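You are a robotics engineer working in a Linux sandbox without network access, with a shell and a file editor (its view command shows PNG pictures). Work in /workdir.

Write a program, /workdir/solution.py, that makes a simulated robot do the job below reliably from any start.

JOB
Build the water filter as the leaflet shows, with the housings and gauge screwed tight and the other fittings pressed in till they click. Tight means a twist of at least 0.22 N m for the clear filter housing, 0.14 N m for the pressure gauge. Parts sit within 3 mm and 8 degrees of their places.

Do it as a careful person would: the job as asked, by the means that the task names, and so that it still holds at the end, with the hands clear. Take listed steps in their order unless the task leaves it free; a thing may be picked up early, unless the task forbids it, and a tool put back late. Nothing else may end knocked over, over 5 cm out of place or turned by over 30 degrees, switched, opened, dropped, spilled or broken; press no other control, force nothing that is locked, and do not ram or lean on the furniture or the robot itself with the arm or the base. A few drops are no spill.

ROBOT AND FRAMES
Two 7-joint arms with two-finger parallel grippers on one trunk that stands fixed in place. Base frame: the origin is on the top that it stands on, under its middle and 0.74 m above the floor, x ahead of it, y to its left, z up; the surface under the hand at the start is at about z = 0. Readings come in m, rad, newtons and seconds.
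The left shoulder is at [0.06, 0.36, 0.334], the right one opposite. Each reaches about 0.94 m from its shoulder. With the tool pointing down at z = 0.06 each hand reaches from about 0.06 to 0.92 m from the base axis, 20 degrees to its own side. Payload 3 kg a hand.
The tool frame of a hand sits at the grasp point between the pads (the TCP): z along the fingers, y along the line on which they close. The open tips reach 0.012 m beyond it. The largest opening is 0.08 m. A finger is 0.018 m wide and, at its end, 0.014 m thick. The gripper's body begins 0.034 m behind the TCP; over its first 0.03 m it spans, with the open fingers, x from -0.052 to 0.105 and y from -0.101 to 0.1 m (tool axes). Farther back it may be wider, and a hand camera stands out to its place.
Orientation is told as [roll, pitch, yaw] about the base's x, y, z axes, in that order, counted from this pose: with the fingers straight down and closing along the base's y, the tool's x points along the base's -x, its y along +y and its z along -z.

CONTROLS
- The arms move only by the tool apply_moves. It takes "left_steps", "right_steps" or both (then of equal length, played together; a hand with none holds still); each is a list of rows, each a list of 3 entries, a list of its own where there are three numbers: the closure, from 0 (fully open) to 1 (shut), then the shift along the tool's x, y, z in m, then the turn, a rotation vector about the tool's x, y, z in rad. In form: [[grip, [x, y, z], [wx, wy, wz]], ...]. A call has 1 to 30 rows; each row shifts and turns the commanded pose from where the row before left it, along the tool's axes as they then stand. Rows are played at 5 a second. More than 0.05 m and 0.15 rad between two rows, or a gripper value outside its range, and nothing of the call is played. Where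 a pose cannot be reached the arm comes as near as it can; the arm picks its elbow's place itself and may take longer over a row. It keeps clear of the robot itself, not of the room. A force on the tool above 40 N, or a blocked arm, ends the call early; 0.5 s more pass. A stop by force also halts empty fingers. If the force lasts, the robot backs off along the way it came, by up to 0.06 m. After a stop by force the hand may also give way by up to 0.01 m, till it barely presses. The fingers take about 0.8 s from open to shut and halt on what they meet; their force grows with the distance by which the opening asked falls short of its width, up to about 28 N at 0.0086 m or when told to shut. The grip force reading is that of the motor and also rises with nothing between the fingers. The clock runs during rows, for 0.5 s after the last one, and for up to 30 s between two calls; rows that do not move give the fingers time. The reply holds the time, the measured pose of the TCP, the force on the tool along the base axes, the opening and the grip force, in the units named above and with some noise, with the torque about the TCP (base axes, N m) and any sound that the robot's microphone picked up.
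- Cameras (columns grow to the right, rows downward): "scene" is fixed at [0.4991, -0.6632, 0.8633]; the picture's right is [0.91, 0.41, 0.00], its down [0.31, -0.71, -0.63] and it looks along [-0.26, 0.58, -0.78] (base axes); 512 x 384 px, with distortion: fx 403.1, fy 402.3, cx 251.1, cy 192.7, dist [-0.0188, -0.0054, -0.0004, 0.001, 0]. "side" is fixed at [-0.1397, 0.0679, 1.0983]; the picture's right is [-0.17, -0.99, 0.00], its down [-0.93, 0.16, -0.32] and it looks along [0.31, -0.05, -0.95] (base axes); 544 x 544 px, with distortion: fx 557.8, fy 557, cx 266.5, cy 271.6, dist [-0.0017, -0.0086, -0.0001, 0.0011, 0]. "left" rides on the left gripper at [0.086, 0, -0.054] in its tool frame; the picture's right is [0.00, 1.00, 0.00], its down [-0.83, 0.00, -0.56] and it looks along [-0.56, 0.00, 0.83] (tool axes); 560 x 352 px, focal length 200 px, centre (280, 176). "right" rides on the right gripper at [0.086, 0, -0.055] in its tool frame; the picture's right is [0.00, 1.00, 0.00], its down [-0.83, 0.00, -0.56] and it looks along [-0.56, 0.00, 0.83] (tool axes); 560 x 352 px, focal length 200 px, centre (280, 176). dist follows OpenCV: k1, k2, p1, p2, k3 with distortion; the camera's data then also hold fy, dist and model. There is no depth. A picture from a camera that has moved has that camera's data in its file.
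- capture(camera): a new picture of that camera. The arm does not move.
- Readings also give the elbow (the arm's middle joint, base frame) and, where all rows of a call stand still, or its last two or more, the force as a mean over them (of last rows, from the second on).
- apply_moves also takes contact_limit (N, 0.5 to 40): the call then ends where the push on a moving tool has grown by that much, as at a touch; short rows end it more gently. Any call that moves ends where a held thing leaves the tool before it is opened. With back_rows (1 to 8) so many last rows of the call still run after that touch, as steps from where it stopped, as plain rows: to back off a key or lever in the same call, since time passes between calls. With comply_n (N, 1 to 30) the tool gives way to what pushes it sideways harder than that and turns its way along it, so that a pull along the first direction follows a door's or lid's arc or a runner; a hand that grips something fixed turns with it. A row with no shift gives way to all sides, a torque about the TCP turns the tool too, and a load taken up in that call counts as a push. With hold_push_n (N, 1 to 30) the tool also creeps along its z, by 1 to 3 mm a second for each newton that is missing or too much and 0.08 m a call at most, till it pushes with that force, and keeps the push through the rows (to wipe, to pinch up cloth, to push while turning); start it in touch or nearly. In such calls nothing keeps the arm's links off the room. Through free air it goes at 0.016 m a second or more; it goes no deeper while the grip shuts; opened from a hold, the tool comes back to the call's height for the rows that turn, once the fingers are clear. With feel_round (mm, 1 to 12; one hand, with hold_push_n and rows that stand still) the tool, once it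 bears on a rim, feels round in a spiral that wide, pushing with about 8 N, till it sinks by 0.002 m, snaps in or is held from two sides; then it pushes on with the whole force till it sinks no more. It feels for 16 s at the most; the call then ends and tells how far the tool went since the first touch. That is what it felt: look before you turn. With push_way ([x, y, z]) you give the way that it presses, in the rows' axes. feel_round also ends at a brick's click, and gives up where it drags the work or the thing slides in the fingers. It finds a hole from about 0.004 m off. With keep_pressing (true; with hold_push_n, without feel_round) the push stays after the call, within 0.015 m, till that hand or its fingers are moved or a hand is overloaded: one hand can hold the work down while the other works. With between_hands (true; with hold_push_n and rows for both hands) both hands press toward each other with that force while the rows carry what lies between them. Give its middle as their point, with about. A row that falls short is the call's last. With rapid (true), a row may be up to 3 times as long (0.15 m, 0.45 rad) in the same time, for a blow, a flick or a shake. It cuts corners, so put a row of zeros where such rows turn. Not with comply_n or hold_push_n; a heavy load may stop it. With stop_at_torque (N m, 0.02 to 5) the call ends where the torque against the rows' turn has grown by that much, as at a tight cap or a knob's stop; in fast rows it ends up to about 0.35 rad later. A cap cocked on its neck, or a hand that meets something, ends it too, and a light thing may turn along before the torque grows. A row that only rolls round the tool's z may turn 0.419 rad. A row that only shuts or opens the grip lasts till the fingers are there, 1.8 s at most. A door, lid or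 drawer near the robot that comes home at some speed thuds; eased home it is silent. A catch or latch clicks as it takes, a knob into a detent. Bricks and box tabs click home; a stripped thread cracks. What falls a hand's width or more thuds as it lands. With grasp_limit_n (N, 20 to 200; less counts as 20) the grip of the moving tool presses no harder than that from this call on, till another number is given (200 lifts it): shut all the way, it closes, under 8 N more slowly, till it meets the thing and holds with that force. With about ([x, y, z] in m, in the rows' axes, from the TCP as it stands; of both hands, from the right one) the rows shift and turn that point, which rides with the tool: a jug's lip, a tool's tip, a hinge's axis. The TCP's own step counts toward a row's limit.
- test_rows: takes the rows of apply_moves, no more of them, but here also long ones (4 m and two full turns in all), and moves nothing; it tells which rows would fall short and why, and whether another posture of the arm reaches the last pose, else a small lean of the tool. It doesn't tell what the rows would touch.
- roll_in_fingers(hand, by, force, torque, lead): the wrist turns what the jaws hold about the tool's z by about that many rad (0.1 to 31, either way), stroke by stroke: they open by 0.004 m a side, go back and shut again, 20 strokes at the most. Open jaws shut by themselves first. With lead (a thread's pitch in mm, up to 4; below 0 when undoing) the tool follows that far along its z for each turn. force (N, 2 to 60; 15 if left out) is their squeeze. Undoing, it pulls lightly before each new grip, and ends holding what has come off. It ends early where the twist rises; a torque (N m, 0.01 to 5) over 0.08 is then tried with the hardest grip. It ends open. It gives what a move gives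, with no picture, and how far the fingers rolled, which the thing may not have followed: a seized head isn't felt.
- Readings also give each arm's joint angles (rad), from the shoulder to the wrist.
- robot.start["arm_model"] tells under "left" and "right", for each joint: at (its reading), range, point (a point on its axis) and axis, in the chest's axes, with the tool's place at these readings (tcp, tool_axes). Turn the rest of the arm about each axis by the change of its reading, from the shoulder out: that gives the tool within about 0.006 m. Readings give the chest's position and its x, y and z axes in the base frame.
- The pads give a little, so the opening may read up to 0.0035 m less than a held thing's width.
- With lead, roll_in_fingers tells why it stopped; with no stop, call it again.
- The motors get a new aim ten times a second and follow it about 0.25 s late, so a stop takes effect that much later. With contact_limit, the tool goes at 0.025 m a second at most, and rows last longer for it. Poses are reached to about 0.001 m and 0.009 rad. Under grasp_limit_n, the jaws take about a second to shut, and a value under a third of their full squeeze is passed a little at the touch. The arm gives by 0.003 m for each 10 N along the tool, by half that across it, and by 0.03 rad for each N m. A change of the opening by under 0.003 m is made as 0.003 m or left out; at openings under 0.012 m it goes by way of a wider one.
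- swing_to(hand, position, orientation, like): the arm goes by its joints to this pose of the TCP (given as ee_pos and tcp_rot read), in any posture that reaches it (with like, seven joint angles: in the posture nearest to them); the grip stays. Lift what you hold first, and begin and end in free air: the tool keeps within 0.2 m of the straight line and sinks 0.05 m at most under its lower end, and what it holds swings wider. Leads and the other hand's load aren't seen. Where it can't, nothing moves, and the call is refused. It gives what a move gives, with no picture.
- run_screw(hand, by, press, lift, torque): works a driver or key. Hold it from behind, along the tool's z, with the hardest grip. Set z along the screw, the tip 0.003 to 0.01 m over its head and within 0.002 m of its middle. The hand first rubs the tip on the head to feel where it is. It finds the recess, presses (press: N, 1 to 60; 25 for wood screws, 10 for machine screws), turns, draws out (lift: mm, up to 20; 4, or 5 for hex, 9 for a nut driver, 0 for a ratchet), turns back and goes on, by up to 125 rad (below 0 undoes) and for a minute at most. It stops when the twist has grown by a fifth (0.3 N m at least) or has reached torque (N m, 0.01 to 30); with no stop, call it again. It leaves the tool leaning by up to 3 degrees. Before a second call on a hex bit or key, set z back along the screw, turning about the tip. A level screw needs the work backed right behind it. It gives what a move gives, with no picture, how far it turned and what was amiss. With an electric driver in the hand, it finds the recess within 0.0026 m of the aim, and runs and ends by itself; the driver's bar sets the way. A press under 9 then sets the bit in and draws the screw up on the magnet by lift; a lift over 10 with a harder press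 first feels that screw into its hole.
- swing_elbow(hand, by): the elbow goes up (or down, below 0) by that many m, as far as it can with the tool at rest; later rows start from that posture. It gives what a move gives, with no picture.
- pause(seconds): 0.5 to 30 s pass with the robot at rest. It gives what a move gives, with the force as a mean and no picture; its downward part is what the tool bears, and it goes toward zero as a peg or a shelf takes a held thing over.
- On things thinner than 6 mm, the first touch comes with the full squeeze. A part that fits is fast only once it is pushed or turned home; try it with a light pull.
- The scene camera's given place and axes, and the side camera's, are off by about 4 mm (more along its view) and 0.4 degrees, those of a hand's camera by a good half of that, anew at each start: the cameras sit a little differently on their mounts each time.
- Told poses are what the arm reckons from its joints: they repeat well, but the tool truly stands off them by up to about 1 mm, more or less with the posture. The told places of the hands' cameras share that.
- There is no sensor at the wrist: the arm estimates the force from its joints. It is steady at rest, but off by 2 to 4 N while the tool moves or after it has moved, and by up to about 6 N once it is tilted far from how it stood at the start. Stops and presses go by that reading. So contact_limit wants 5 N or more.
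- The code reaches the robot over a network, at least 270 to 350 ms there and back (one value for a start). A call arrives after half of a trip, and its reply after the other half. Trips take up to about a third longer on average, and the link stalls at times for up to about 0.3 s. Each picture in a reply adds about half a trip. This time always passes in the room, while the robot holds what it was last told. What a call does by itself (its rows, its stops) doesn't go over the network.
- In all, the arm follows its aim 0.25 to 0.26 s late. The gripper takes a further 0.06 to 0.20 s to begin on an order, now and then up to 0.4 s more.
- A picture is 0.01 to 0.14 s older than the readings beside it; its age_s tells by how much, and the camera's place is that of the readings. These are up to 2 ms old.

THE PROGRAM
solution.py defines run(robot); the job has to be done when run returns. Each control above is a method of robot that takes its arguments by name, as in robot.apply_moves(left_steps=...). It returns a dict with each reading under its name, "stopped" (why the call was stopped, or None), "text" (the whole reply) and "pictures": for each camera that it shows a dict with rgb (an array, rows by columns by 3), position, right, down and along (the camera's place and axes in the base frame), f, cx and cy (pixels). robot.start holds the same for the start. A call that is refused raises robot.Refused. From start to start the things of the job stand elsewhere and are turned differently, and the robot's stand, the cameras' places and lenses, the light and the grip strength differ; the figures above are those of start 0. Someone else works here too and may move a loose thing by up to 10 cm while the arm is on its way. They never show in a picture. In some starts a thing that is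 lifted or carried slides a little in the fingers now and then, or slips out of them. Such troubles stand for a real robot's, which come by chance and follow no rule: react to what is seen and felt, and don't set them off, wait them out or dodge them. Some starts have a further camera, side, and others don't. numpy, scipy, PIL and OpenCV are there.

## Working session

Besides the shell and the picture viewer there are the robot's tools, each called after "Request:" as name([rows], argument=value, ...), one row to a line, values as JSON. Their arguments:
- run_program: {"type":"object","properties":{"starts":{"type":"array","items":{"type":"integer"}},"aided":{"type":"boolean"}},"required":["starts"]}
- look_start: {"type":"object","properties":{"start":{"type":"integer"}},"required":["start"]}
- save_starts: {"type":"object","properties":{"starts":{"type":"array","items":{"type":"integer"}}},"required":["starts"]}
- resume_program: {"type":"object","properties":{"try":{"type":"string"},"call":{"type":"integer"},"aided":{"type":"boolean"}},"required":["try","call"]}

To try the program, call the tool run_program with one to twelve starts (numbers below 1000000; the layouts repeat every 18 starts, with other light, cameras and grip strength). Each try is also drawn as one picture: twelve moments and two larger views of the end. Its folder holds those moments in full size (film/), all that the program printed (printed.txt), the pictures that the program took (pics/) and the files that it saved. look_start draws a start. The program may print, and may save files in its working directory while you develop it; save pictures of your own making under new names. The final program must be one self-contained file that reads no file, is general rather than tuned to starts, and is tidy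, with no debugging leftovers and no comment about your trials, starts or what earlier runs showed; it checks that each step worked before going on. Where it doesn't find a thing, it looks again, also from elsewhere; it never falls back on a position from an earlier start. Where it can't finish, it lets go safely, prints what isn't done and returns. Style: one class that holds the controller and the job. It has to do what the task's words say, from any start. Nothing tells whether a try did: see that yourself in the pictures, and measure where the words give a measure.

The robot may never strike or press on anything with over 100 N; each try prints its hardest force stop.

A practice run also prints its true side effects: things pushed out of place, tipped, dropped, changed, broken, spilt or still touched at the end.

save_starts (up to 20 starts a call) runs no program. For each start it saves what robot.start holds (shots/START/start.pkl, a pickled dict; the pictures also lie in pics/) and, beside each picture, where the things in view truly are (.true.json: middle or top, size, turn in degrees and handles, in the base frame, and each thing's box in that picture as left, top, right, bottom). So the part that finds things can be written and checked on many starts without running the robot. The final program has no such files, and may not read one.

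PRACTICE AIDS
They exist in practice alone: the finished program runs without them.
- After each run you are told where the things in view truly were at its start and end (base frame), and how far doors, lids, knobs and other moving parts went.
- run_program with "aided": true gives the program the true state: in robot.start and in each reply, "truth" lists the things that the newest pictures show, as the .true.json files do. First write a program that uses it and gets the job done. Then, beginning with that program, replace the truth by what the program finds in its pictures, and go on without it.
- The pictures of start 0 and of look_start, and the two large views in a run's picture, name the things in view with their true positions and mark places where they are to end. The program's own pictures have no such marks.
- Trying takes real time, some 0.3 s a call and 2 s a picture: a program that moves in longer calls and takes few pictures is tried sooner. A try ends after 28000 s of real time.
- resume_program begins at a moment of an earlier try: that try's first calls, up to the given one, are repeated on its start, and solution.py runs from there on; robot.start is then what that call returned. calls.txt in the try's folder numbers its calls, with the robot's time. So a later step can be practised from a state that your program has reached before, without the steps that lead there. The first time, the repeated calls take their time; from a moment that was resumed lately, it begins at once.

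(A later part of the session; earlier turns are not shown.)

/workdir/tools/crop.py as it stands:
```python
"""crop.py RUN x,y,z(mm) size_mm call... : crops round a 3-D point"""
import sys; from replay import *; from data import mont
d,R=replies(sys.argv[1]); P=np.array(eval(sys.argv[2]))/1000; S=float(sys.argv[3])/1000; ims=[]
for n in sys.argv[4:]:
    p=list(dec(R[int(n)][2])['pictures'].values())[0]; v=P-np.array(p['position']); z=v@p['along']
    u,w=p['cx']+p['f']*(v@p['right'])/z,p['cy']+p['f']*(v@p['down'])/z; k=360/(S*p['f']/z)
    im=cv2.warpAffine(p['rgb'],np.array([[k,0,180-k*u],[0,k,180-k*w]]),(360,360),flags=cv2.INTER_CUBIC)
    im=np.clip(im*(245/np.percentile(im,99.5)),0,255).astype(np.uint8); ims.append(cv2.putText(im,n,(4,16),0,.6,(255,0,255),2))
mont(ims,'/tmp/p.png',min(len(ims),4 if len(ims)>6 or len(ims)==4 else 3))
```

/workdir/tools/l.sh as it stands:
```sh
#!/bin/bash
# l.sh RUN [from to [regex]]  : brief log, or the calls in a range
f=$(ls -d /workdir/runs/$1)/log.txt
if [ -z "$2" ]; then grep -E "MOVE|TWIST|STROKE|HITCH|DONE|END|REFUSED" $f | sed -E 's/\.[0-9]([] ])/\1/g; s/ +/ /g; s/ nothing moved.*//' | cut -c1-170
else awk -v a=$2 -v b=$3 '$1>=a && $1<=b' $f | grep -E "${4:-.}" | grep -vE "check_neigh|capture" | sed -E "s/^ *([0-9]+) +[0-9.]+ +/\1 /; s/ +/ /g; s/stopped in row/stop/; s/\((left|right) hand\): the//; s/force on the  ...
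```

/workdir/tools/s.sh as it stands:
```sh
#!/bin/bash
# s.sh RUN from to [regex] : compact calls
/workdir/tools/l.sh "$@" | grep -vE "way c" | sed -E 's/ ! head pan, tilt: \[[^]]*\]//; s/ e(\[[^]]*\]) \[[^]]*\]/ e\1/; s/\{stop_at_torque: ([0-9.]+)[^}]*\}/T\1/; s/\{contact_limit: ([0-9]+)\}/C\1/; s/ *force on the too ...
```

View /tmp/p1.png

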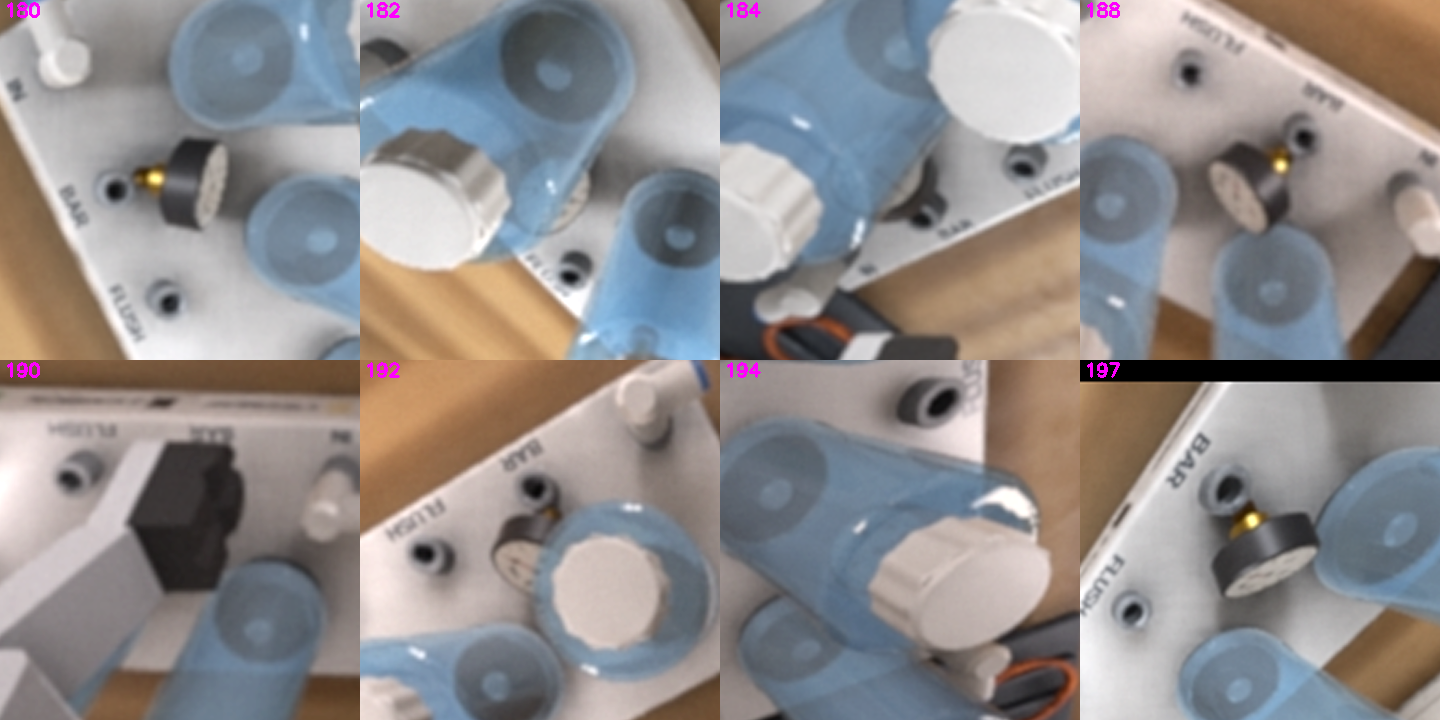

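```bash
cd /workdir; cat tools/callset.py tools/ts.sh tools/t_search.py tools/snap.py; cat src/32_colour.py; sed -n 1,103p src/20_models.py
```

```text
"""callset.py RUN...: stores args of refit_ring/refit_held/refit_near/search calls in RUN/callset.pkl; calls(glob,name) yields them with views rebuilt"""
import sys,os
from replay import *
NAMES=('refit_ring','refit_held','refit_near','search')
def extract(run):
    d,R=replies(run); G={'__name__':'sol'}; exec(compile(open(d+'/solution.py').read(),d+'/solution.py','exec'),G); D=G['_D']; out=[]
    rv=G['read_view']
    def rv2(*a): v=rv(*a); v.call=D.calls; return v
    G['read_view']=rv2
    def lite(a):
        if isinstance(a,list): return [lite(x) for x in a]
        if hasattr(a,'told'): return ('view',a.call,a.mount.error,a.tool,a.opening)
        if hasattr(a,'shape') and hasattr(a,'kind'): return ('thing',a.kind,a.pose)
        return a
    def hook(name):
        f=G[name]
        def g(*a):
            c=dict(name=name,run=run,call=D.calls,args=[lite(x) for x in a],truth=D.truth,by=sys._getframe(1).f_code.co_name); r=f(*a)
            if D.calls>28: out.append(c)
            return r
        G[name]=g
    for n in NAMES:
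        if n in G: hook(n)
    try: G['run'](Fake(R,int(os.environ.get('UPTO',1e9))),False)
    except Done as e: pass
    pickle.dump(out,open(d+'/callset.pkl','wb'))
def calls(glb,name,want=lambda c:1):
    from lib import read_view,Record,make_thing
    for f in sorted(glob.glob(f'/workdir/runs/{glb}/callset.pkl')):
        R=None
        for c in pickle.load(open(f,'rb')):
            c=Record(**c)
            if c.name!=name or not want(c): continue
            R=R or replies(c.run)[1]
            def full(a):
                if isinstance(a,list): return [full(x) for x in a]
                if isinstance(a,tuple) and len(a) and isinstance(a[0],str):
                    if a[0]=='thing': return make_thing(*a[1:])
                    p=list(dec(R[a[1]][2])['pictures'].values())[0]; v=read_view(p,Record(error=a[2],doubt=3),a[3],a[4]); v.raw=p['rgb']; return v
                return a
            c.args=[full(a) for a in c.args]; yield c
if __name__=='__main__':
    for r in sys.argv[1:]: extract(r)
#!/bin/bash
cd /workdir/tools; export OMP_NUM_THREADS=1
(PART=0 python t_search.py "$@" > /tmp/ts0.txt 2>&1 & PART=1 python t_search.py "$@" > /tmp/ts1.txt 2>&1; wait); sort -k4,4 -k1,1 -k2,2n -k3,3n /tmp/ts0.txt /tmp/ts1.txt
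"""t_search.py GLOB [kinds] : reruns the recorded searches of find_again with the current src (PART=0/1 halves)"""
from callset import *
from lib import *
import time
glb=sys.argv[1]; kinds=sys.argv[2:] ; k=0; part=int(os.environ.get('PART',-1))
def truth_of(c,R):
    name=c.args[0]
    for n in range(c.call,c.call-9,-1):
        r=R[n][2]
        if isinstance(r,dict):
            t=[t for t in r.get('truth') or [] if name in t['name']]
            if t: return t
    return []
def want(c):
    global k
    if kinds and c.args[0] not in kinds: return False
    if len(c.args[1])>5: return False
    k+=1; return part<0 or k%2==part
last=None
for c in calls(glb,'search',want):
    if c.run!=last: R=replies(c.run)[1]; last=c.run
    kind,views,low,high,others,dice,*rest=c.args; t0=time.time()
    hints=list(rest[0]) if rest else []
    if 'lying_poses' in globals(): hints+=lying_poses(kind,views,low,high,others)
    f=search(kind,views,low,high,others,np.random.default_rng(int(os.environ.get('SEED',0))),hints); f.pose=right_way_round(f,views); T=truth_of(c,R)
    m=middle_of(f); t=min(T,key=lambda t:length(t['centre']-m),default=None); hull=carry(f.pose,probes(kind).hull)
    vis=np.mean([in_sight(v,hull,others) for v in views])/(1e-9+np.mean([in_sight(v,hull) for v in views]))
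    e=length(t['centre']-m)*1000 if t else -1; tilt=angle_between(f.pose[:3,2],Z)/DEG
    ok=t and e<6 and (abs(tilt-t['tilt'])<25 or kind in TWO_ENDED)
    print(c.run[:3],c.run[9:],c.call,kind,'OK' if ok else 'xx','s%.2f f%.2f vis%.2f'%(f.score,f.fit,vis),(m*1000).round().astype(int),'e%.0f tilt %.0f/%s'%(e,tilt,t and t['tilt']),'cov%.2f'%np.mean([sample(telltale_map(v,kind,others),project(v,carry(f.pose,probes(kind).spine)))[:,0] for v in views]),'%.1fs'%(time.time()-t0),flush=True)
"""snap.py RUN call : replays and pickles the builder's state to /tmp/snap_RUN_call.pkl ; load with get(RUN,call) (current src)"""
import sys,os,pickle
from replay import *
def get(run,call):
    f=f'/tmp/snap_{run}_{call}.pkl'
    if not os.path.exists(f):
        G=replay(run,call); b=G['_D'].b; print('replayed to',G['_D'].calls,list(G.get('L',{}))[-6:])
        d={k:v for k,v in vars(b).items() if k!='robot' and not callable(v)}; d['state']={**d['state'],'pictures':{}}
        for t in d['things']+d['missing']+[a.part for a in d['arms'] if a.part]: t.screens=[]
        pickle.dump(d,open(f,'wb'))
    import lib; G=vars(lib)
    if 'FilterBuilder' not in G: exec(compile(open('/workdir/src/60_builder.py').read(),'/workdir/src/60_builder.py','exec'),G)
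    b=G['FilterBuilder'].__new__(G['FilterBuilder']); b.found_last=None; vars(b).update(pickle.load(open(f,'rb')))
    for t in b.things+b.missing+[a.part for a in b.arms if a.part]: t.shape=G['SHAPES'][t.kind]
    return b


# ---------------------------------------------------------------- colours

# Mean and spread of warmth (red over blue), greenness and lightness, all as logarithms.
TONES = {
    "wood": ((0.53, 0.06, 0.0), (0.10, 0.035, 0.30)),
    "white": ((0.0, 0.0, 0.55), (0.06, 0.03, 0.38)),
    "cream": ((0.23, 0.07, 0.25), (0.07, 0.03, 0.50)),
    "clear": ((-0.33, 0.02, 0.45), (0.09, 0.03, 0.30)),
    "grey": ((-0.23, -0.01, -0.2), (0.06, 0.03, 0.22)),
    "black": ((-0.17, -0.03, -0.9), (0.14, 0.04, 0.45)),
    "azure": ((-0.55, 0.0, -0.15), (0.10, 0.03, 0.28)),
    "blue": ((-1.1, 0.02, -0.15), (0.22, 0.07, 0.45)),
    "red": ((1.0, -0.47, -0.3), (0.28, 0.13, 0.50)),
    "orange": ((0.97, -0.04, -0.15), (0.17, 0.05, 0.35)),
    "green": ((-0.23, 0.46, -0.1), (0.12, 0.10, 0.50)),
}
PALE = ("white", "cream", "clear", "steel")
TONE_LOW, TONE_STEP, TONE_BINS = np.float32([-1.4, -0.6, -1.3]), np.float32([0.025, 0.0125, 0.1]), (110, 92, 23)


def tone_table():
    """For each colour, how likely a pixel of each tone belongs to it; the last entries are UNSEEN and GLARE."""
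    grid = np.indices(TONE_BINS).reshape(3, -1).T * TONE_STEP + TONE_LOW
    odds = {name: (1 + np.sum(((grid - mean) / spread) ** 2, 1) / 12) ** -7.5 / np.prod(spread) ** 0.5
            for name, (mean, spread) in TONES.items()}
    total = sum(odds.values()) + 0.05
    odds["blue"] = odds["blue"] * np.clip(-0.5 - 1.4 * grid[:, 0], 0, 1)
    odds["black"] = odds["black"] + 0.7 * odds["grey"]
    odds["steel"] = odds["white"] + odds["black"] + odds["clear"] + 0.5 * odds["cream"]
    odds["brass"] = total * np.clip(12 * grid[:, 1] - 1.6, 0, 1) * (grid[:, 0] > 0.55)
    return {name: np.float32([*share / total, 0, 0.85 * (name in PALE)]) for name, share in odds.items()}


TONE_TABLE = tone_table()
UNSEEN = int(np.prod(TONE_BINS))
GLARE = UNSEEN + 1


def colour_cast(warmth, greenness, weight):
    """The shift of warmth and greenness that best explains the pixels as table, boards and white things."""
    span, step = (np.arange(-40, 41), np.arange(-20, 21)), TONE_STEP[:2]
    counts = np.histogram2d(warmth.ravel() / step[0], greenness.ravel() / step[1], weights=weight.ravel(),
                            bins=(np.arange(-56.5, 57), np.arange(-28.5, 29)))[0]
    grid = np.stack(np.meshgrid(*span, indexing="ij"), -1) * step
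    likely = sum(np.exp(-0.5 * np.sum(((grid - TONES[name][0][:2]) / TONES[name][1][:2]) ** 2, -1)) * share
                 for name, share in (("white", 1), ("wood", 0.6), ("azure", 0.6), ("grey", 0.3)))
    fit = cv2.matchTemplate(np.float32(counts), np.float32(np.log1p(likely / 0.05)), cv2.TM_CCORR)
    return (np.unravel_index(fit.argmax(), fit.shape) - np.array([16, 8])) * step


def tone_map(view):
    """Each pixel's entry in the tone table. Lightness is told against the table top round about."""
    def blurred(image):
        small = cv2.resize(np.float32(image), None, fx=1 / 16, fy=1 / 16, interpolation=cv2.INTER_AREA)
        return cv2.GaussianBlur(small, (0, 0), 4) + 0.01 * small.mean() + 1e-9

    def near(name):
        (warm, green, _), (spread, _, _) = TONES[name]
        return (np.abs(warmth - warm) < 1.4 * spread) & (np.abs(greenness - green) < 0.06)

    red, green, blue = cv2.split(np.log(view.rgb + 2))
    light = (red + green + blue) / 3 - math.log(140)
    warmth, greenness = red - blue + 0.09 * light, green - (red + blue) / 2
    clipped = view.rgb > 0.95 * cv2.blur(view.rgb, (5, 5)).max((0, 1)).clip(210)
    weight = (~clipped.any(2) * (2 - view.free))[::4, ::4]
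    cast_warmth, cast_greenness = colour_cast(warmth[::4, ::4], greenness[::4, ::4], weight)
    lost_red = clipped[..., 0] * 2 * np.maximum(greenness - float(cast_greenness) - 0.06, 0)
    warmth, greenness = warmth - float(cast_warmth) + lost_red, greenness - float(cast_greenness) - lost_red / 2
    known = {name: near(name) * view.free * share for name, share in (("wood", 1), ("azure", 1), ("white", 0.05))}
    usual = blurred(sum(mask * (light - TONES[name][0][2]) for name, mask in known.items()))
    light -= cv2.resize(usual / blurred(sum(known.values())), light.shape[::-1])
    bins = [np.int32((value - low) / step + 0.5)
            for value, low, step in zip((warmth, greenness, light), TONE_LOW, TONE_STEP)]
    tones = np.where(clipped[..., 1] & (np.abs(warmth) < 0.2), GLARE, np.ravel_multi_index(bins, TONE_BINS, mode="clip"))
    return np.where(view.free > 0, tones, UNSEEN).astype(np.int32)


def tones_at(view, points):
    pixels = np.int32(project(view, points).clip(0, np.array(view.tones.shape[::-1]) - 1) + 0.5)
    return view.tones[pixels[..., 1], pixels[..., 0]]


# ----------------------------------------------------------------- things

def finger_blocks(opening):
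    half = opening / 2 / MM
    steps = ((9, 0, 14, -9, 12), (10, 6, 21, -19, -9), (11, 10, 27, -35, -19))
    return [block((-w, side * (half + inner), top), (w, side * (half + outer), tip))
            for side in (-1, 1) for w, inner, outer, top, tip in steps]


def pad_lines():
    """Edges of the open fingers that their own camera sees."""
    lines = (((8.7, 41.5, 9.83), (8.7, 52.8, 9.83)), ((8.7, 49.28, -5.1), (8.7, 49.28, 7.8)),
             ((8.7, 54.32, -2.5), (8.7, 54.32, 7.8)), ((8.7, 54.32, -3.46), (10.4, 67.05, -26)),
             ((-8, 41.5, -6.6), (-8, 47.8, -6.6)), ((-6, 47.03, -6.6), (6, 47.03, -6.6)))
    return make_shape([rod(*np.multiply(line, (1, side, 1)), 0, rims="") for line in lines for side in (-1, 1)],
                      step=1.5 * MM)


PALM = [block((-19, -102, -60), (19, 102, -34))]
PAD_LINES = pad_lines()
CAMERA_PLACE = np.array([86, 0, -54]) * MM

# The table top reaches this far from the corner of the walls.
TABLE_SIZE = np.array([0.79, 1.37, 0])
DECK = 34
COLLARS = {"cream": (-86, 24), "black": (0, 24), "green": (86, 24)}
PORTS = {"elbow": (-120, -44), "gauge": (-60, -44), "stopper": (0, -44), "knob": (60, -44), "spout": (120, -44)}
# Sockets on the parts boards: x, y, top and bore.
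SOCKETS = {"grey board": ((-42, -5, 22, 5), (52, -5, 22, 5)), "blue board": ((0, -80, 21, 5), (45, 92, 29, 6.3))}
# Length and radius of the fittings' stems.
STEMS = {"elbow": (12, 4.7), "gauge": (11, 4.5), "stopper": (10.5, 4.3), "spout": (18, 5.9)}
FURNITURE = ("base", "leaflet", "grey board", "blue board")
TWO_ENDED = ("ring", *COLLARS)
ROUND = ("housing", "stopper", "knob", "gauge", *TWO_ENDED)


def base_shape():
    rods = []
    for colour, (x, y) in COLLARS.items():
        rods += [rod((x, y, DECK), (x, y, 48.5), 23.9, bore=21.8, rims="S"),
                 rod((x, y, 37), (x, y, 50.7), 22.4, bore=21.8, rims="se"), rod((x, y, 37), (x, y, 56), 6.4),
                 rod((x, y, DECK), (x, y, 36.9), 21.8, colour, rims="")]
    for port, radius, bore, top in (("elbow", 10, 5.1, 47.7), ("gauge", 9, 5.2, 45.5), ("stopper", 9, 4.9, 45.5),
                                    ("knob", 9, 0, 40), ("knob", 3.9, 0, 52.5), ("spout", 11, 6.2, 53.5)):
        rods.append(rod(PORTS[port] + (DECK,), PORTS[port] + (top,), radius, bore=bore, rims="SEe"))
    for z in (3.5, DECK - 3.5):
        rods += pipe([(141.5 * a, 66.5 * b, z) for a, b in ((1, 1), (-1, 1), (-1, -1), (1, -1), (1, 1))], 3.5, None)
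    return make_shape(rods, [block((-145, -70, 3.5), (145, 70, DECK - 3.5), "white", edges=False),
                             block((-141.5, -66.5, 0), (141.5, 66.5, DECK), "white", edges=False)], 4 * MM)


def socket_rods(board):
    return [solid for x, y, top, bore in SOCKETS[board] for solid in
            (rod((x, y, 8), (x, y, top), bore + 3.2, bore=bore, rims="Ee"),
             rod((x, y, 8), (x, y, top - 3), bore - 0.5, "black", rims=""))]


def board_shape(name, colour, rails=()):
    sockets = [rod((x, y, 8), (x, y, top), bore + 3, bore=bore, rims="e") for x, y, top, bore in SOCKETS[name]]
    bars = [block((x - 2, -117.5, 8), (x + 2, -53.5, 15), edges=False) for x in rails]
    return make_shape(sockets, [block((-124.5, -124.5, 0), (124.5, 124.5, 8), colour)] + bars, 6 * MM)


def leaflet_shape():
    front, back = frame((0, -99 * MM, 0), turn(-30 * DEG * X)), frame((0, 96.5 * MM, 0), turn(9.5 * DEG * X))
    return make_shape([], [block((-210.5, 0, 5.5), (210.5, 1, 303), "white", front),
                           block((-200, -1, 0), (200, 0, 265), None, back, edges=False)], 8 * MM)


def spout_shape():
    bend = [(29.8 * (1 - math.cos(a)), 0, 124.1 + 29.8 * math.sin(a)) for a in np.linspace(0, 162 * DEG, 9)]
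    tube = pipe([(0, 0, 38)] + bend, 4.55, "steel")
    tube[-1].rims = "E"
    return make_shape(tube + [rod(0, 18, 5.9, "steel", rims="S"), rod(18, 37.5, 9.8, "steel")])


SHAPES = {
    "base": base_shape(),
    "robot": make_shape([rod(0, 75, 48), rod((0, 0, 75), (-120, 0, 1030), 20)]
                        + [rod((60, y, 0), (60, y, 400), 72) for y in (-360, 360)],
                        [block((-125, -31, 75), (62, 31, 98))]),
    "berth": make_shape([rod((60, y, 40), (60, y, 430), 95) for y in (-360, 360)]),
    "walls": make_shape([], [block((0, -1700, 0), (150, 150, 1500)), block((-1200, 0, 0), (150, 150, 1500))], 1.0),
    "leaflet": leaflet_shape(),
    "grey board": board_shape("grey board", "grey", [x + side for x in (-84, 0, 84) for side in (-14.5, 14.5)]),
    "blue board": board_shape("blue board", "azure"),
    **{f"{board} sockets": make_shape(socket_rods(board), step=2 * MM) for board in SOCKETS},
    "ring": make_shape(pipe([26.8 * level(k * math.pi / 10) + 2 * Z for k in range(21)], 2, "orange"), step=6 * MM),
    "housing": make_shape([rod(0, 11, 27.3, rims="S"), rod(11, 93, 27.3, "clear", rims="E"),
                           rod(93, 111.3, 15.3, "white", rims="E")], step=4 * MM),
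    **{colour: make_shape([rod(0.7, 91.3, 20.1, colour, bore=6.8)]) for colour in COLLARS},
    "stopper": make_shape([rod(0, 10.5, 4.3, "red"), rod(10.5, 25, 7.85, "red")], step=1.5 * MM),
    "knob": make_shape([rod(0, 12, 14.4, "blue", bore=4.5, rims="Ss"), rod(12, 17.5, 14.4, "blue", rims=""),
                        rod(17.5, 19, 14, "blue", rims="E")], step=2 * MM),
    "gauge": make_shape([rod(0, 12, 4.5, rims="S"), rod(12, 20, 6.5, rims=""), rod(20, 33.5, 20, "black"),
                         rod(33.5, 34, 17.8, "white", rims="E")]),
    "elbow": make_shape([rod(0, 12.6, 4.7, "white", rims="S"), rod(12.6, 36.5, 9.05, "white"),
                         rod(36.5, 38.9, 6.5, "white", rims="E"), rod((7, 0, 29), (24, 0, 29), 7.6, "white", rims="E"),
                         rod((24, 0, 29), (28, 0, 29), 6.3, "blue", rims="E")], step=2 * MM),
    "spout": spout_shape(),
}
```

```bash
cd /workdir/tools; export OMP_NUM_THREADS=1; cp -r ../src /tmp/src_before12; (UPTO=445 python callset.py 026_start181; UPTO=365 python callset.py 026_start184; UPTO=200 python callset.py 026_start187) > /tmp/c0.txt 2>&1 & (UPTO=1000 python callset.py 026_start186) > /tmp/c1.txt 2>&1; wait; tail -n 3 /tmp/c0.txt /tmp/c1.txt; ls ../runs/*/callset.pkl | wc -l; cat ../src/30_vision.py
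```

```text
==> /tmp/c0.txt <==

==> /tmp/c1.txt <==
54


# --------------------------------------------------------- pictures, edges

def camera_pose(view):
    """Where a picture was taken from: the told pose with the camera's found mounting error."""
    return view.told @ view.mount.error


def project(view, points):
    seen = local(camera_pose(view), points)
    return seen[..., :2] / np.maximum(seen[..., 2:], 1e-3) * view.focal + view.centre


def lens_of(view):
    return np.array([[view.focal, 0, view.centre[0]], [0, view.focal, view.centre[1]], [0, 0, 1]])


def sample(image, pixels):
    pixels = np.asarray(pixels, np.float32)
    grid = pixels.reshape(len(pixels), -1, 2)
    values = cv2.remap(image, grid, None, cv2.INTER_LINEAR, borderMode=cv2.BORDER_CONSTANT)
    return values.reshape(pixels.shape[:-1] + image.shape[2:])


def in_sight(view, points, screens=()):
    """Which points lie in the picture, not behind the fingers or the given things."""
    shown = sample(view.free, project(view, points)) > 0.99
    eye = camera_pose(view)[:3, 3]
    for shape, pose in ((thing.shape, thing.pose) for thing in screens):
        rays, to_middle = points[shown] - eye, carry(pose, shape.middle) - eye
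        along = np.clip(rays @ to_middle / np.sum(rays ** 2, 1), 0, 1)
        if len(rays) and np.linalg.norm(rays * along[:, None] - to_middle, axis=1).min() < shape.reach:
            shown[shown] = cast(shape, local(pose, eye), rays @ pose[:3, :3], 0.5 * MM).min(1) > 0.985
    return shown


def trace(view, shape, pose, screens=()):
    """The shown outline of a shape: its points, their pixels, and the outline's normals in the picture."""
    points, tangents, shown = outline(shape, local(pose, camera_pose(view)[:3, 3]))
    points, tangents = carry(pose, points[shown]), tangents[shown] @ pose[:3, :3].T
    if len(points):
        shown = in_sight(view, points, screens)
        points, tangents = points[shown], tangents[shown]
    pixels = project(view, points)
    run = project(view, points + 1e-4 * tangents) - pixels
    return points, pixels, run[:, ::-1] * (1, -1) / (np.linalg.norm(run, axis=1, keepdims=True) + 1e-12)


def find_edges(view, pixels, normals, spread):
    """Offsets in pixels to the likeliest edge along each normal, and how clear that edge is (0 to 1)."""
    steps = np.arange(-math.ceil(5 * spread) - 3, math.ceil(5 * spread) + 4) * 0.5
    line = pixels[:, None] + steps[None, :, None] * normals[:, None]
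    slope_x, slope_y = sample(view.slope_x, line), sample(view.slope_y, line)
    nx, ny = normals[:, None, :1], normals[:, None, 1:]
    across = np.linalg.norm(slope_x * nx + slope_y * ny, axis=2)
    along = np.linalg.norm(slope_y * nx - slope_x * ny, axis=2)
    before, here, after = across[:, :-2], across[:, 1:-1], across[:, 2:]
    faint = sample(view.faint, pixels)[:, None]
    clear = here ** 2 / (here ** 2 + faint ** 2 + 4 * along[:, 1:-1] ** 2) * ((here >= before) & (here > after))
    best = np.argmax(clear * here ** 0.3 * np.exp(-0.5 * (steps[1:-1] / spread) ** 2), axis=1)
    pick = np.arange(len(pixels)), best
    shift = 0.25 * (before[pick] - after[pick]) / np.minimum(before[pick] - 2 * here[pick] + after[pick], -1e-9)
    return steps[1:-1][best] + np.clip(shift, -0.25, 0.25), clear[pick]


def pixel_rates(view, points, normals):
    """How far outline points move along their normals, in pixels, for each metre that they are shifted."""
    camera = camera_pose(view)
    seen = local(camera, points)
    depth = seen[:, 2:]
    rates = np.hstack([normals, -np.sum(normals * seen[:, :2], 1, keepdims=True) / depth]) * view.focal / depth
    return rates @ camera[:3, :3].T


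def make_view(picture, mount, tool, opening):
    """A hand camera's picture with its slopes and the mask of what the gripper leaves free."""
    axes = Rotation.from_matrix(np.column_stack([picture[k] for k in ("right", "down", "along")])).as_matrix()
    rgb = np.asarray(picture["rgb"], np.float32)
    smooth = cv2.GaussianBlur(rgb, (0, 0), 0.7)
    view = Record(told=frame(picture["position"], axes), mount=mount, tool=tool, opening=opening, rgb=smooth,
                  focal=picture["f"], centre=np.array([picture["cx"], picture["cy"]]) - 0.5,
                  slope_x=cv2.Scharr(smooth, -1, 1, 0) / 32, slope_y=cv2.Scharr(smooth, -1, 0, 1) / 32)
    grain = np.percentile(np.linalg.norm(view.slope_x, axis=2), 30)
    view.faint = (2.0 * grain + 0.3 + 0.012 * cv2.GaussianBlur(rgb.mean(2), (0, 0), 3)).astype(np.float32)
    free = np.ones(rgb.shape[:2], np.uint8)
    for box in finger_blocks(opening) + PALM:
        pixels = project(view, carry(tool @ box.pose, CORNERS * box.half))
        cv2.fillConvexPoly(free, cv2.convexHull(np.clip(pixels, -4000, 4000).astype(np.int32)), 0)
    free = cv2.erode(free, np.ones((2 * mount.doubt + 1,) * 2, np.uint8))
    free[:3] = free[-3:] = free[:, :3] = free[:, -3:] = 0
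    view.free = free.astype(np.float32)
    return view
```

```bash
cd /workdir/tools; export OMP_NUM_THREADS=1; ./ts.sh "026*" gauge stopper elbow > /tmp/ts_old.txt; cut -c1-100 /tmp/ts_old.txt | sed 's/ cov.*//'
```

```text
026 181 149 elbow OK s0.75 f0.53 vis1.00 [208  88  44] e0 tilt 46/48
026 181 160 elbow OK s0.69 f0.52 vis0.98 [208  89  44] e1 tilt 46/48
026 181 168 elbow OK s0.78 f0.57 vis1.00 [208  88  44] e0 tilt 48/48
026 181 180 elbow OK s0.90 f0.63 vis1.00 [207  89  44] e1 tilt 47/48
026 181 206 elbow OK s0.71 f0.48 vis1.00 [202  93  45] e1 tilt 55/52
026 181 217 elbow OK s0.95 f0.64 vis1.00 [200  93  44] e2 tilt 52/52
026 181 235 elbow OK s0.66 f0.45 vis0.94 [158  79   9] e2 tilt 90/90
026 181 247 elbow OK s0.94 f0.61 vis0.98 [157  77   9] e2 tilt 89/90
026 184 120 elbow xx s0.61 f0.34 vis1.00 [ 660 -318   32] e472 tilt 109/90
026 184 124 elbow xx s0.51 f0.29 vis1.00 [ 499 -174   30] e290 tilt 158/90
026 184 143 elbow OK s1.01 f0.66 vis1.00 [470 113   8] e1 tilt 89/90
026 186 190 elbow xx s0.52 f0.26 vis1.00 [ 577 -116   41] e416 tilt 144/90
026 186 194 elbow xx s0.49 f0.21 vis1.00 [ 660 -462   16] e770 tilt 140/90
026 186 236 elbow OK s0.96 f0.62 vis1.00 [472 286   8] e1 tilt 90/90
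026 187 123 elbow OK s0.94 f0.53 vis1.00 [321 131  19] e3 tilt 91/90
026 181 280 gauge OK s0.93 f0.66 vis0.99 [288 -98  25] e1 tilt 179/180
026 181 291 gauge OK s0.96 f0.70 vis0.97 [288 -99  25] e1 tilt 179/180
026 181 322 gauge OK s0.97 f0.61 vis1.00 [ 287 -106   27] e1 tilt 92/90
026 181 343 gauge xx s0.42 f0.30 vis0.71 [ 63 263  30] e540 tilt 53/90
026 181 348 gauge xx s0.34 f0.27 vis0.80 [191  74  51] e350 tilt 20/90
026 184 277 gauge OK s0.70 f0.55 vis0.98 [470  78  15] e1 tilt 54/51
026 184 291 gauge xx s0.39 f0.41 vis0.88 [ 214 -275   16] e436 tilt 69/51
026 184 297 gauge OK s0.71 f0.54 vis0.99 [471  77  13] e1 tilt 53/51
026 184 309 gauge OK s0.89 f0.68 vis1.00 [471  77  13] e1 tilt 51/51
026 184 347 gauge xx s0.30 f0.28 vis0.66 [143  -2  51] e121 tilt 44/155
026 184 354 gauge xx s0.34 f0.25 vis0.94 [373   0  60] e110 tilt 36/155
026 186 353 gauge xx s0.45 f0.35 vis1.00 [-93 255  28] e324 tilt 62/90
026 186 360 gauge xx s0.30 f0.24 vis0.55 [107  51  42] e58 tilt 40/90
026 187 148 gauge OK s1.27 f0.61 vis0.96 [ 252 -392   27] e1 tilt 4/0
026 187 184 gauge xx s0.39 f0.24 vis0.70 [430 -24  69] e91 tilt 8/52
026 187 190 gauge xx s0.24 f0.20 vis0.65 [320  42  50] e75 tilt 32/52
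026 181 433 stopper xx s0.58 f0.41 vis0.67 [374 117  45] e5 tilt 39/90
026 181 437 stopper OK s0.57 f0.39 vis0.77 [370 118  41] e2 tilt 81/90
026 186 425 stopper OK s0.88 f0.52 vis1.00 [206 -39   8] e2 tilt 91/90
026 186 439 stopper OK s0.85 f0.48 vis1.00 [205 -39   8] e1 tilt 92/90
026 186 475 stopper xx s0.49 f0.41 vis0.61 [301  65  47] e10 tilt 35/90
026 186 482 stopper xx s0.52 f0.40 vis0.67 [300  67  45] e8 tilt 40/90
026 186 499 stopper xx s0.42 f0.49 vis0.73 [315  36  43] e40 tilt 32/90
026 186 517 stopper xx s0.10 f0.16 vis0.21 [307  66  62] e24 tilt 122/90
026 186 533 stopper xx s0.37 f0.30 vis0.81 [320  59  53] e31 tilt 38/90
026 186 549 stopper xx s0.43 f0.38 vis0.48 [288  41  64] e38 tilt 153/90
026 186 567 stopper xx s0.33 f0.24 vis0.81 [310  45  54] e33 tilt 26/90
026 186 583 stopper xx s0.28 f0.14 vis0.50 [313  57  53] e26 tilt 61/90
026 186 601 stopper xx s-0.14 f0.00 vis0.00 [299  77  60] e19 tilt 41/90
026 186 619 stopper xx s0.52 f0.50 vis0.82 [325  57  46] e34 tilt 30/90
026 186 637 stopper xx s0.14 f0.19 vis0.20 [313  63  52] e22 tilt 120/90
```

```bash
cd /workdir/tools; export OMP_NUM_THREADS=1; ./s.sh 026_start186 466 500 | grep -v "op 12\|r 1 \|l 1 " | head -24; python crop.py 026_start186 300,60,42 140 471 473 475 480 482 495 497 499
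```

```text
466 . l 6 [252.7 36.5 185.1] op 0.0 ! heard: thud
466 HITCH stopper slipped out of the fingers 
469 . l swing [446.6 459.1 461.8] op 0.0 dq0.02
470 . r swing [303.8 -49.9 221.3] op 80.1 dq0.01
472 . r swing [254.0 137.8 221.3] op 80.1 dq0.05
474 . r swing [364.3 88.8 207.7] op 80.1 dq0.01
475 search stopper s0.54 f0.49 [294.8 70.2 41.9] err[0.8 -0.8 -0.1] tilt 91.0/90
476 . r swing [446.6 -458.8 461.5] op 80.1 dq0.01
479 . l swing [271.6 85.9 221.7] op 80.1 dq0.01
481 . l swing [221.6 -101.5 221.0] op 80.1 dq0.24
482 search stopper s0.51 f0.40 [300.1 66.8 45.6] err[6.1 -4.2 3.6] tilt 39.5/90
483 . l swing [446.3 458.6 461.8] op 80.1 dq0.01
484 . r swing [449.5 -122.0 207.7] op 80.1 dq0.05
486 . r swing [389.9 102.0 207.9] op 80.1 dq0.02
487 search stopper s0.59 f0.42 [300.6 69.9 46.7] err[6.6 -1.1 4.7] tilt 28.1/90
488 . r swing [445.9 -458.6 462.0] op 80.1 dq0.01
489 . l swing [244.3 42.6 190.5] op 80.1 dq0.01
490 . l 2 [244.3 43.0 101.5] op 80.1 
492 . l 2 [244.5 42.7 161.2] op 80.1 
494 . l 2 [244.7 42.9 100.5] op 80.1 
496 . l 2 [243.7 43.2 160.6] op 80.1 
498 . l 2 [243.7 43.4 101.3] op 80.1 
499 search stopper s0.33 f0.25 [312.2 62.8 58.6] err[18.2 -8.2 16.6] tilt 58.6/90
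500 . l 2 [245.0 43.8 191.5] e[1.0 0.6 0.4] op 80.1 Traceback (most recent call last):
  File "/workdir/tools/crop.py", line 5, in <module>
    p=list(dec(R[int(n)][2])['pictures'].values())[0]; v=P-np.array(p['position']); z=v@p['along']
      ~~~~~~~~~~~~~~~~~~~~~~~~~~~~~~~~~~~~~~~~~~~~^^^
IndexError: list index out of range
```

View /tmp/p.png

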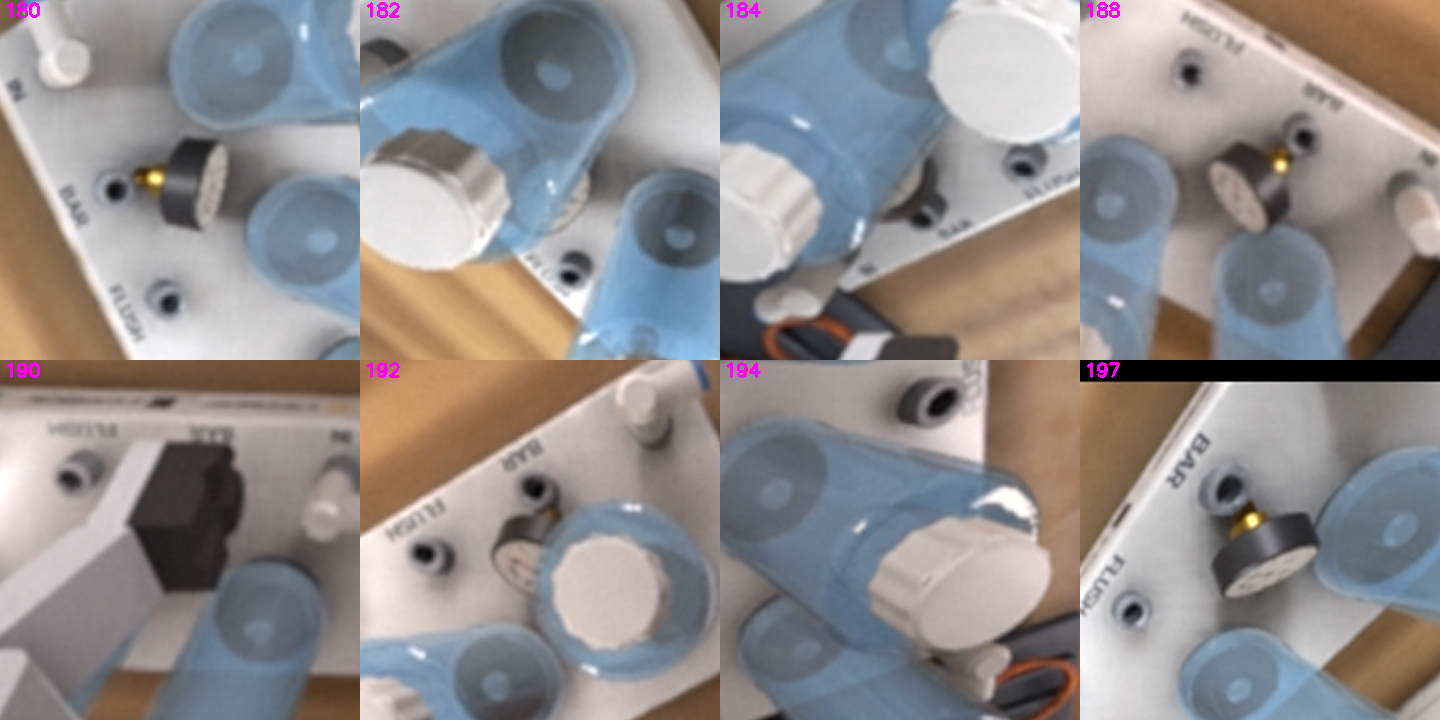

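```bash
cd /workdir/tools; export OMP_NUM_THREADS=1; python crop.py 026_start186 294,71,42 140 471 473 475 480 482 485 487 491
```

```text
(no output)
```

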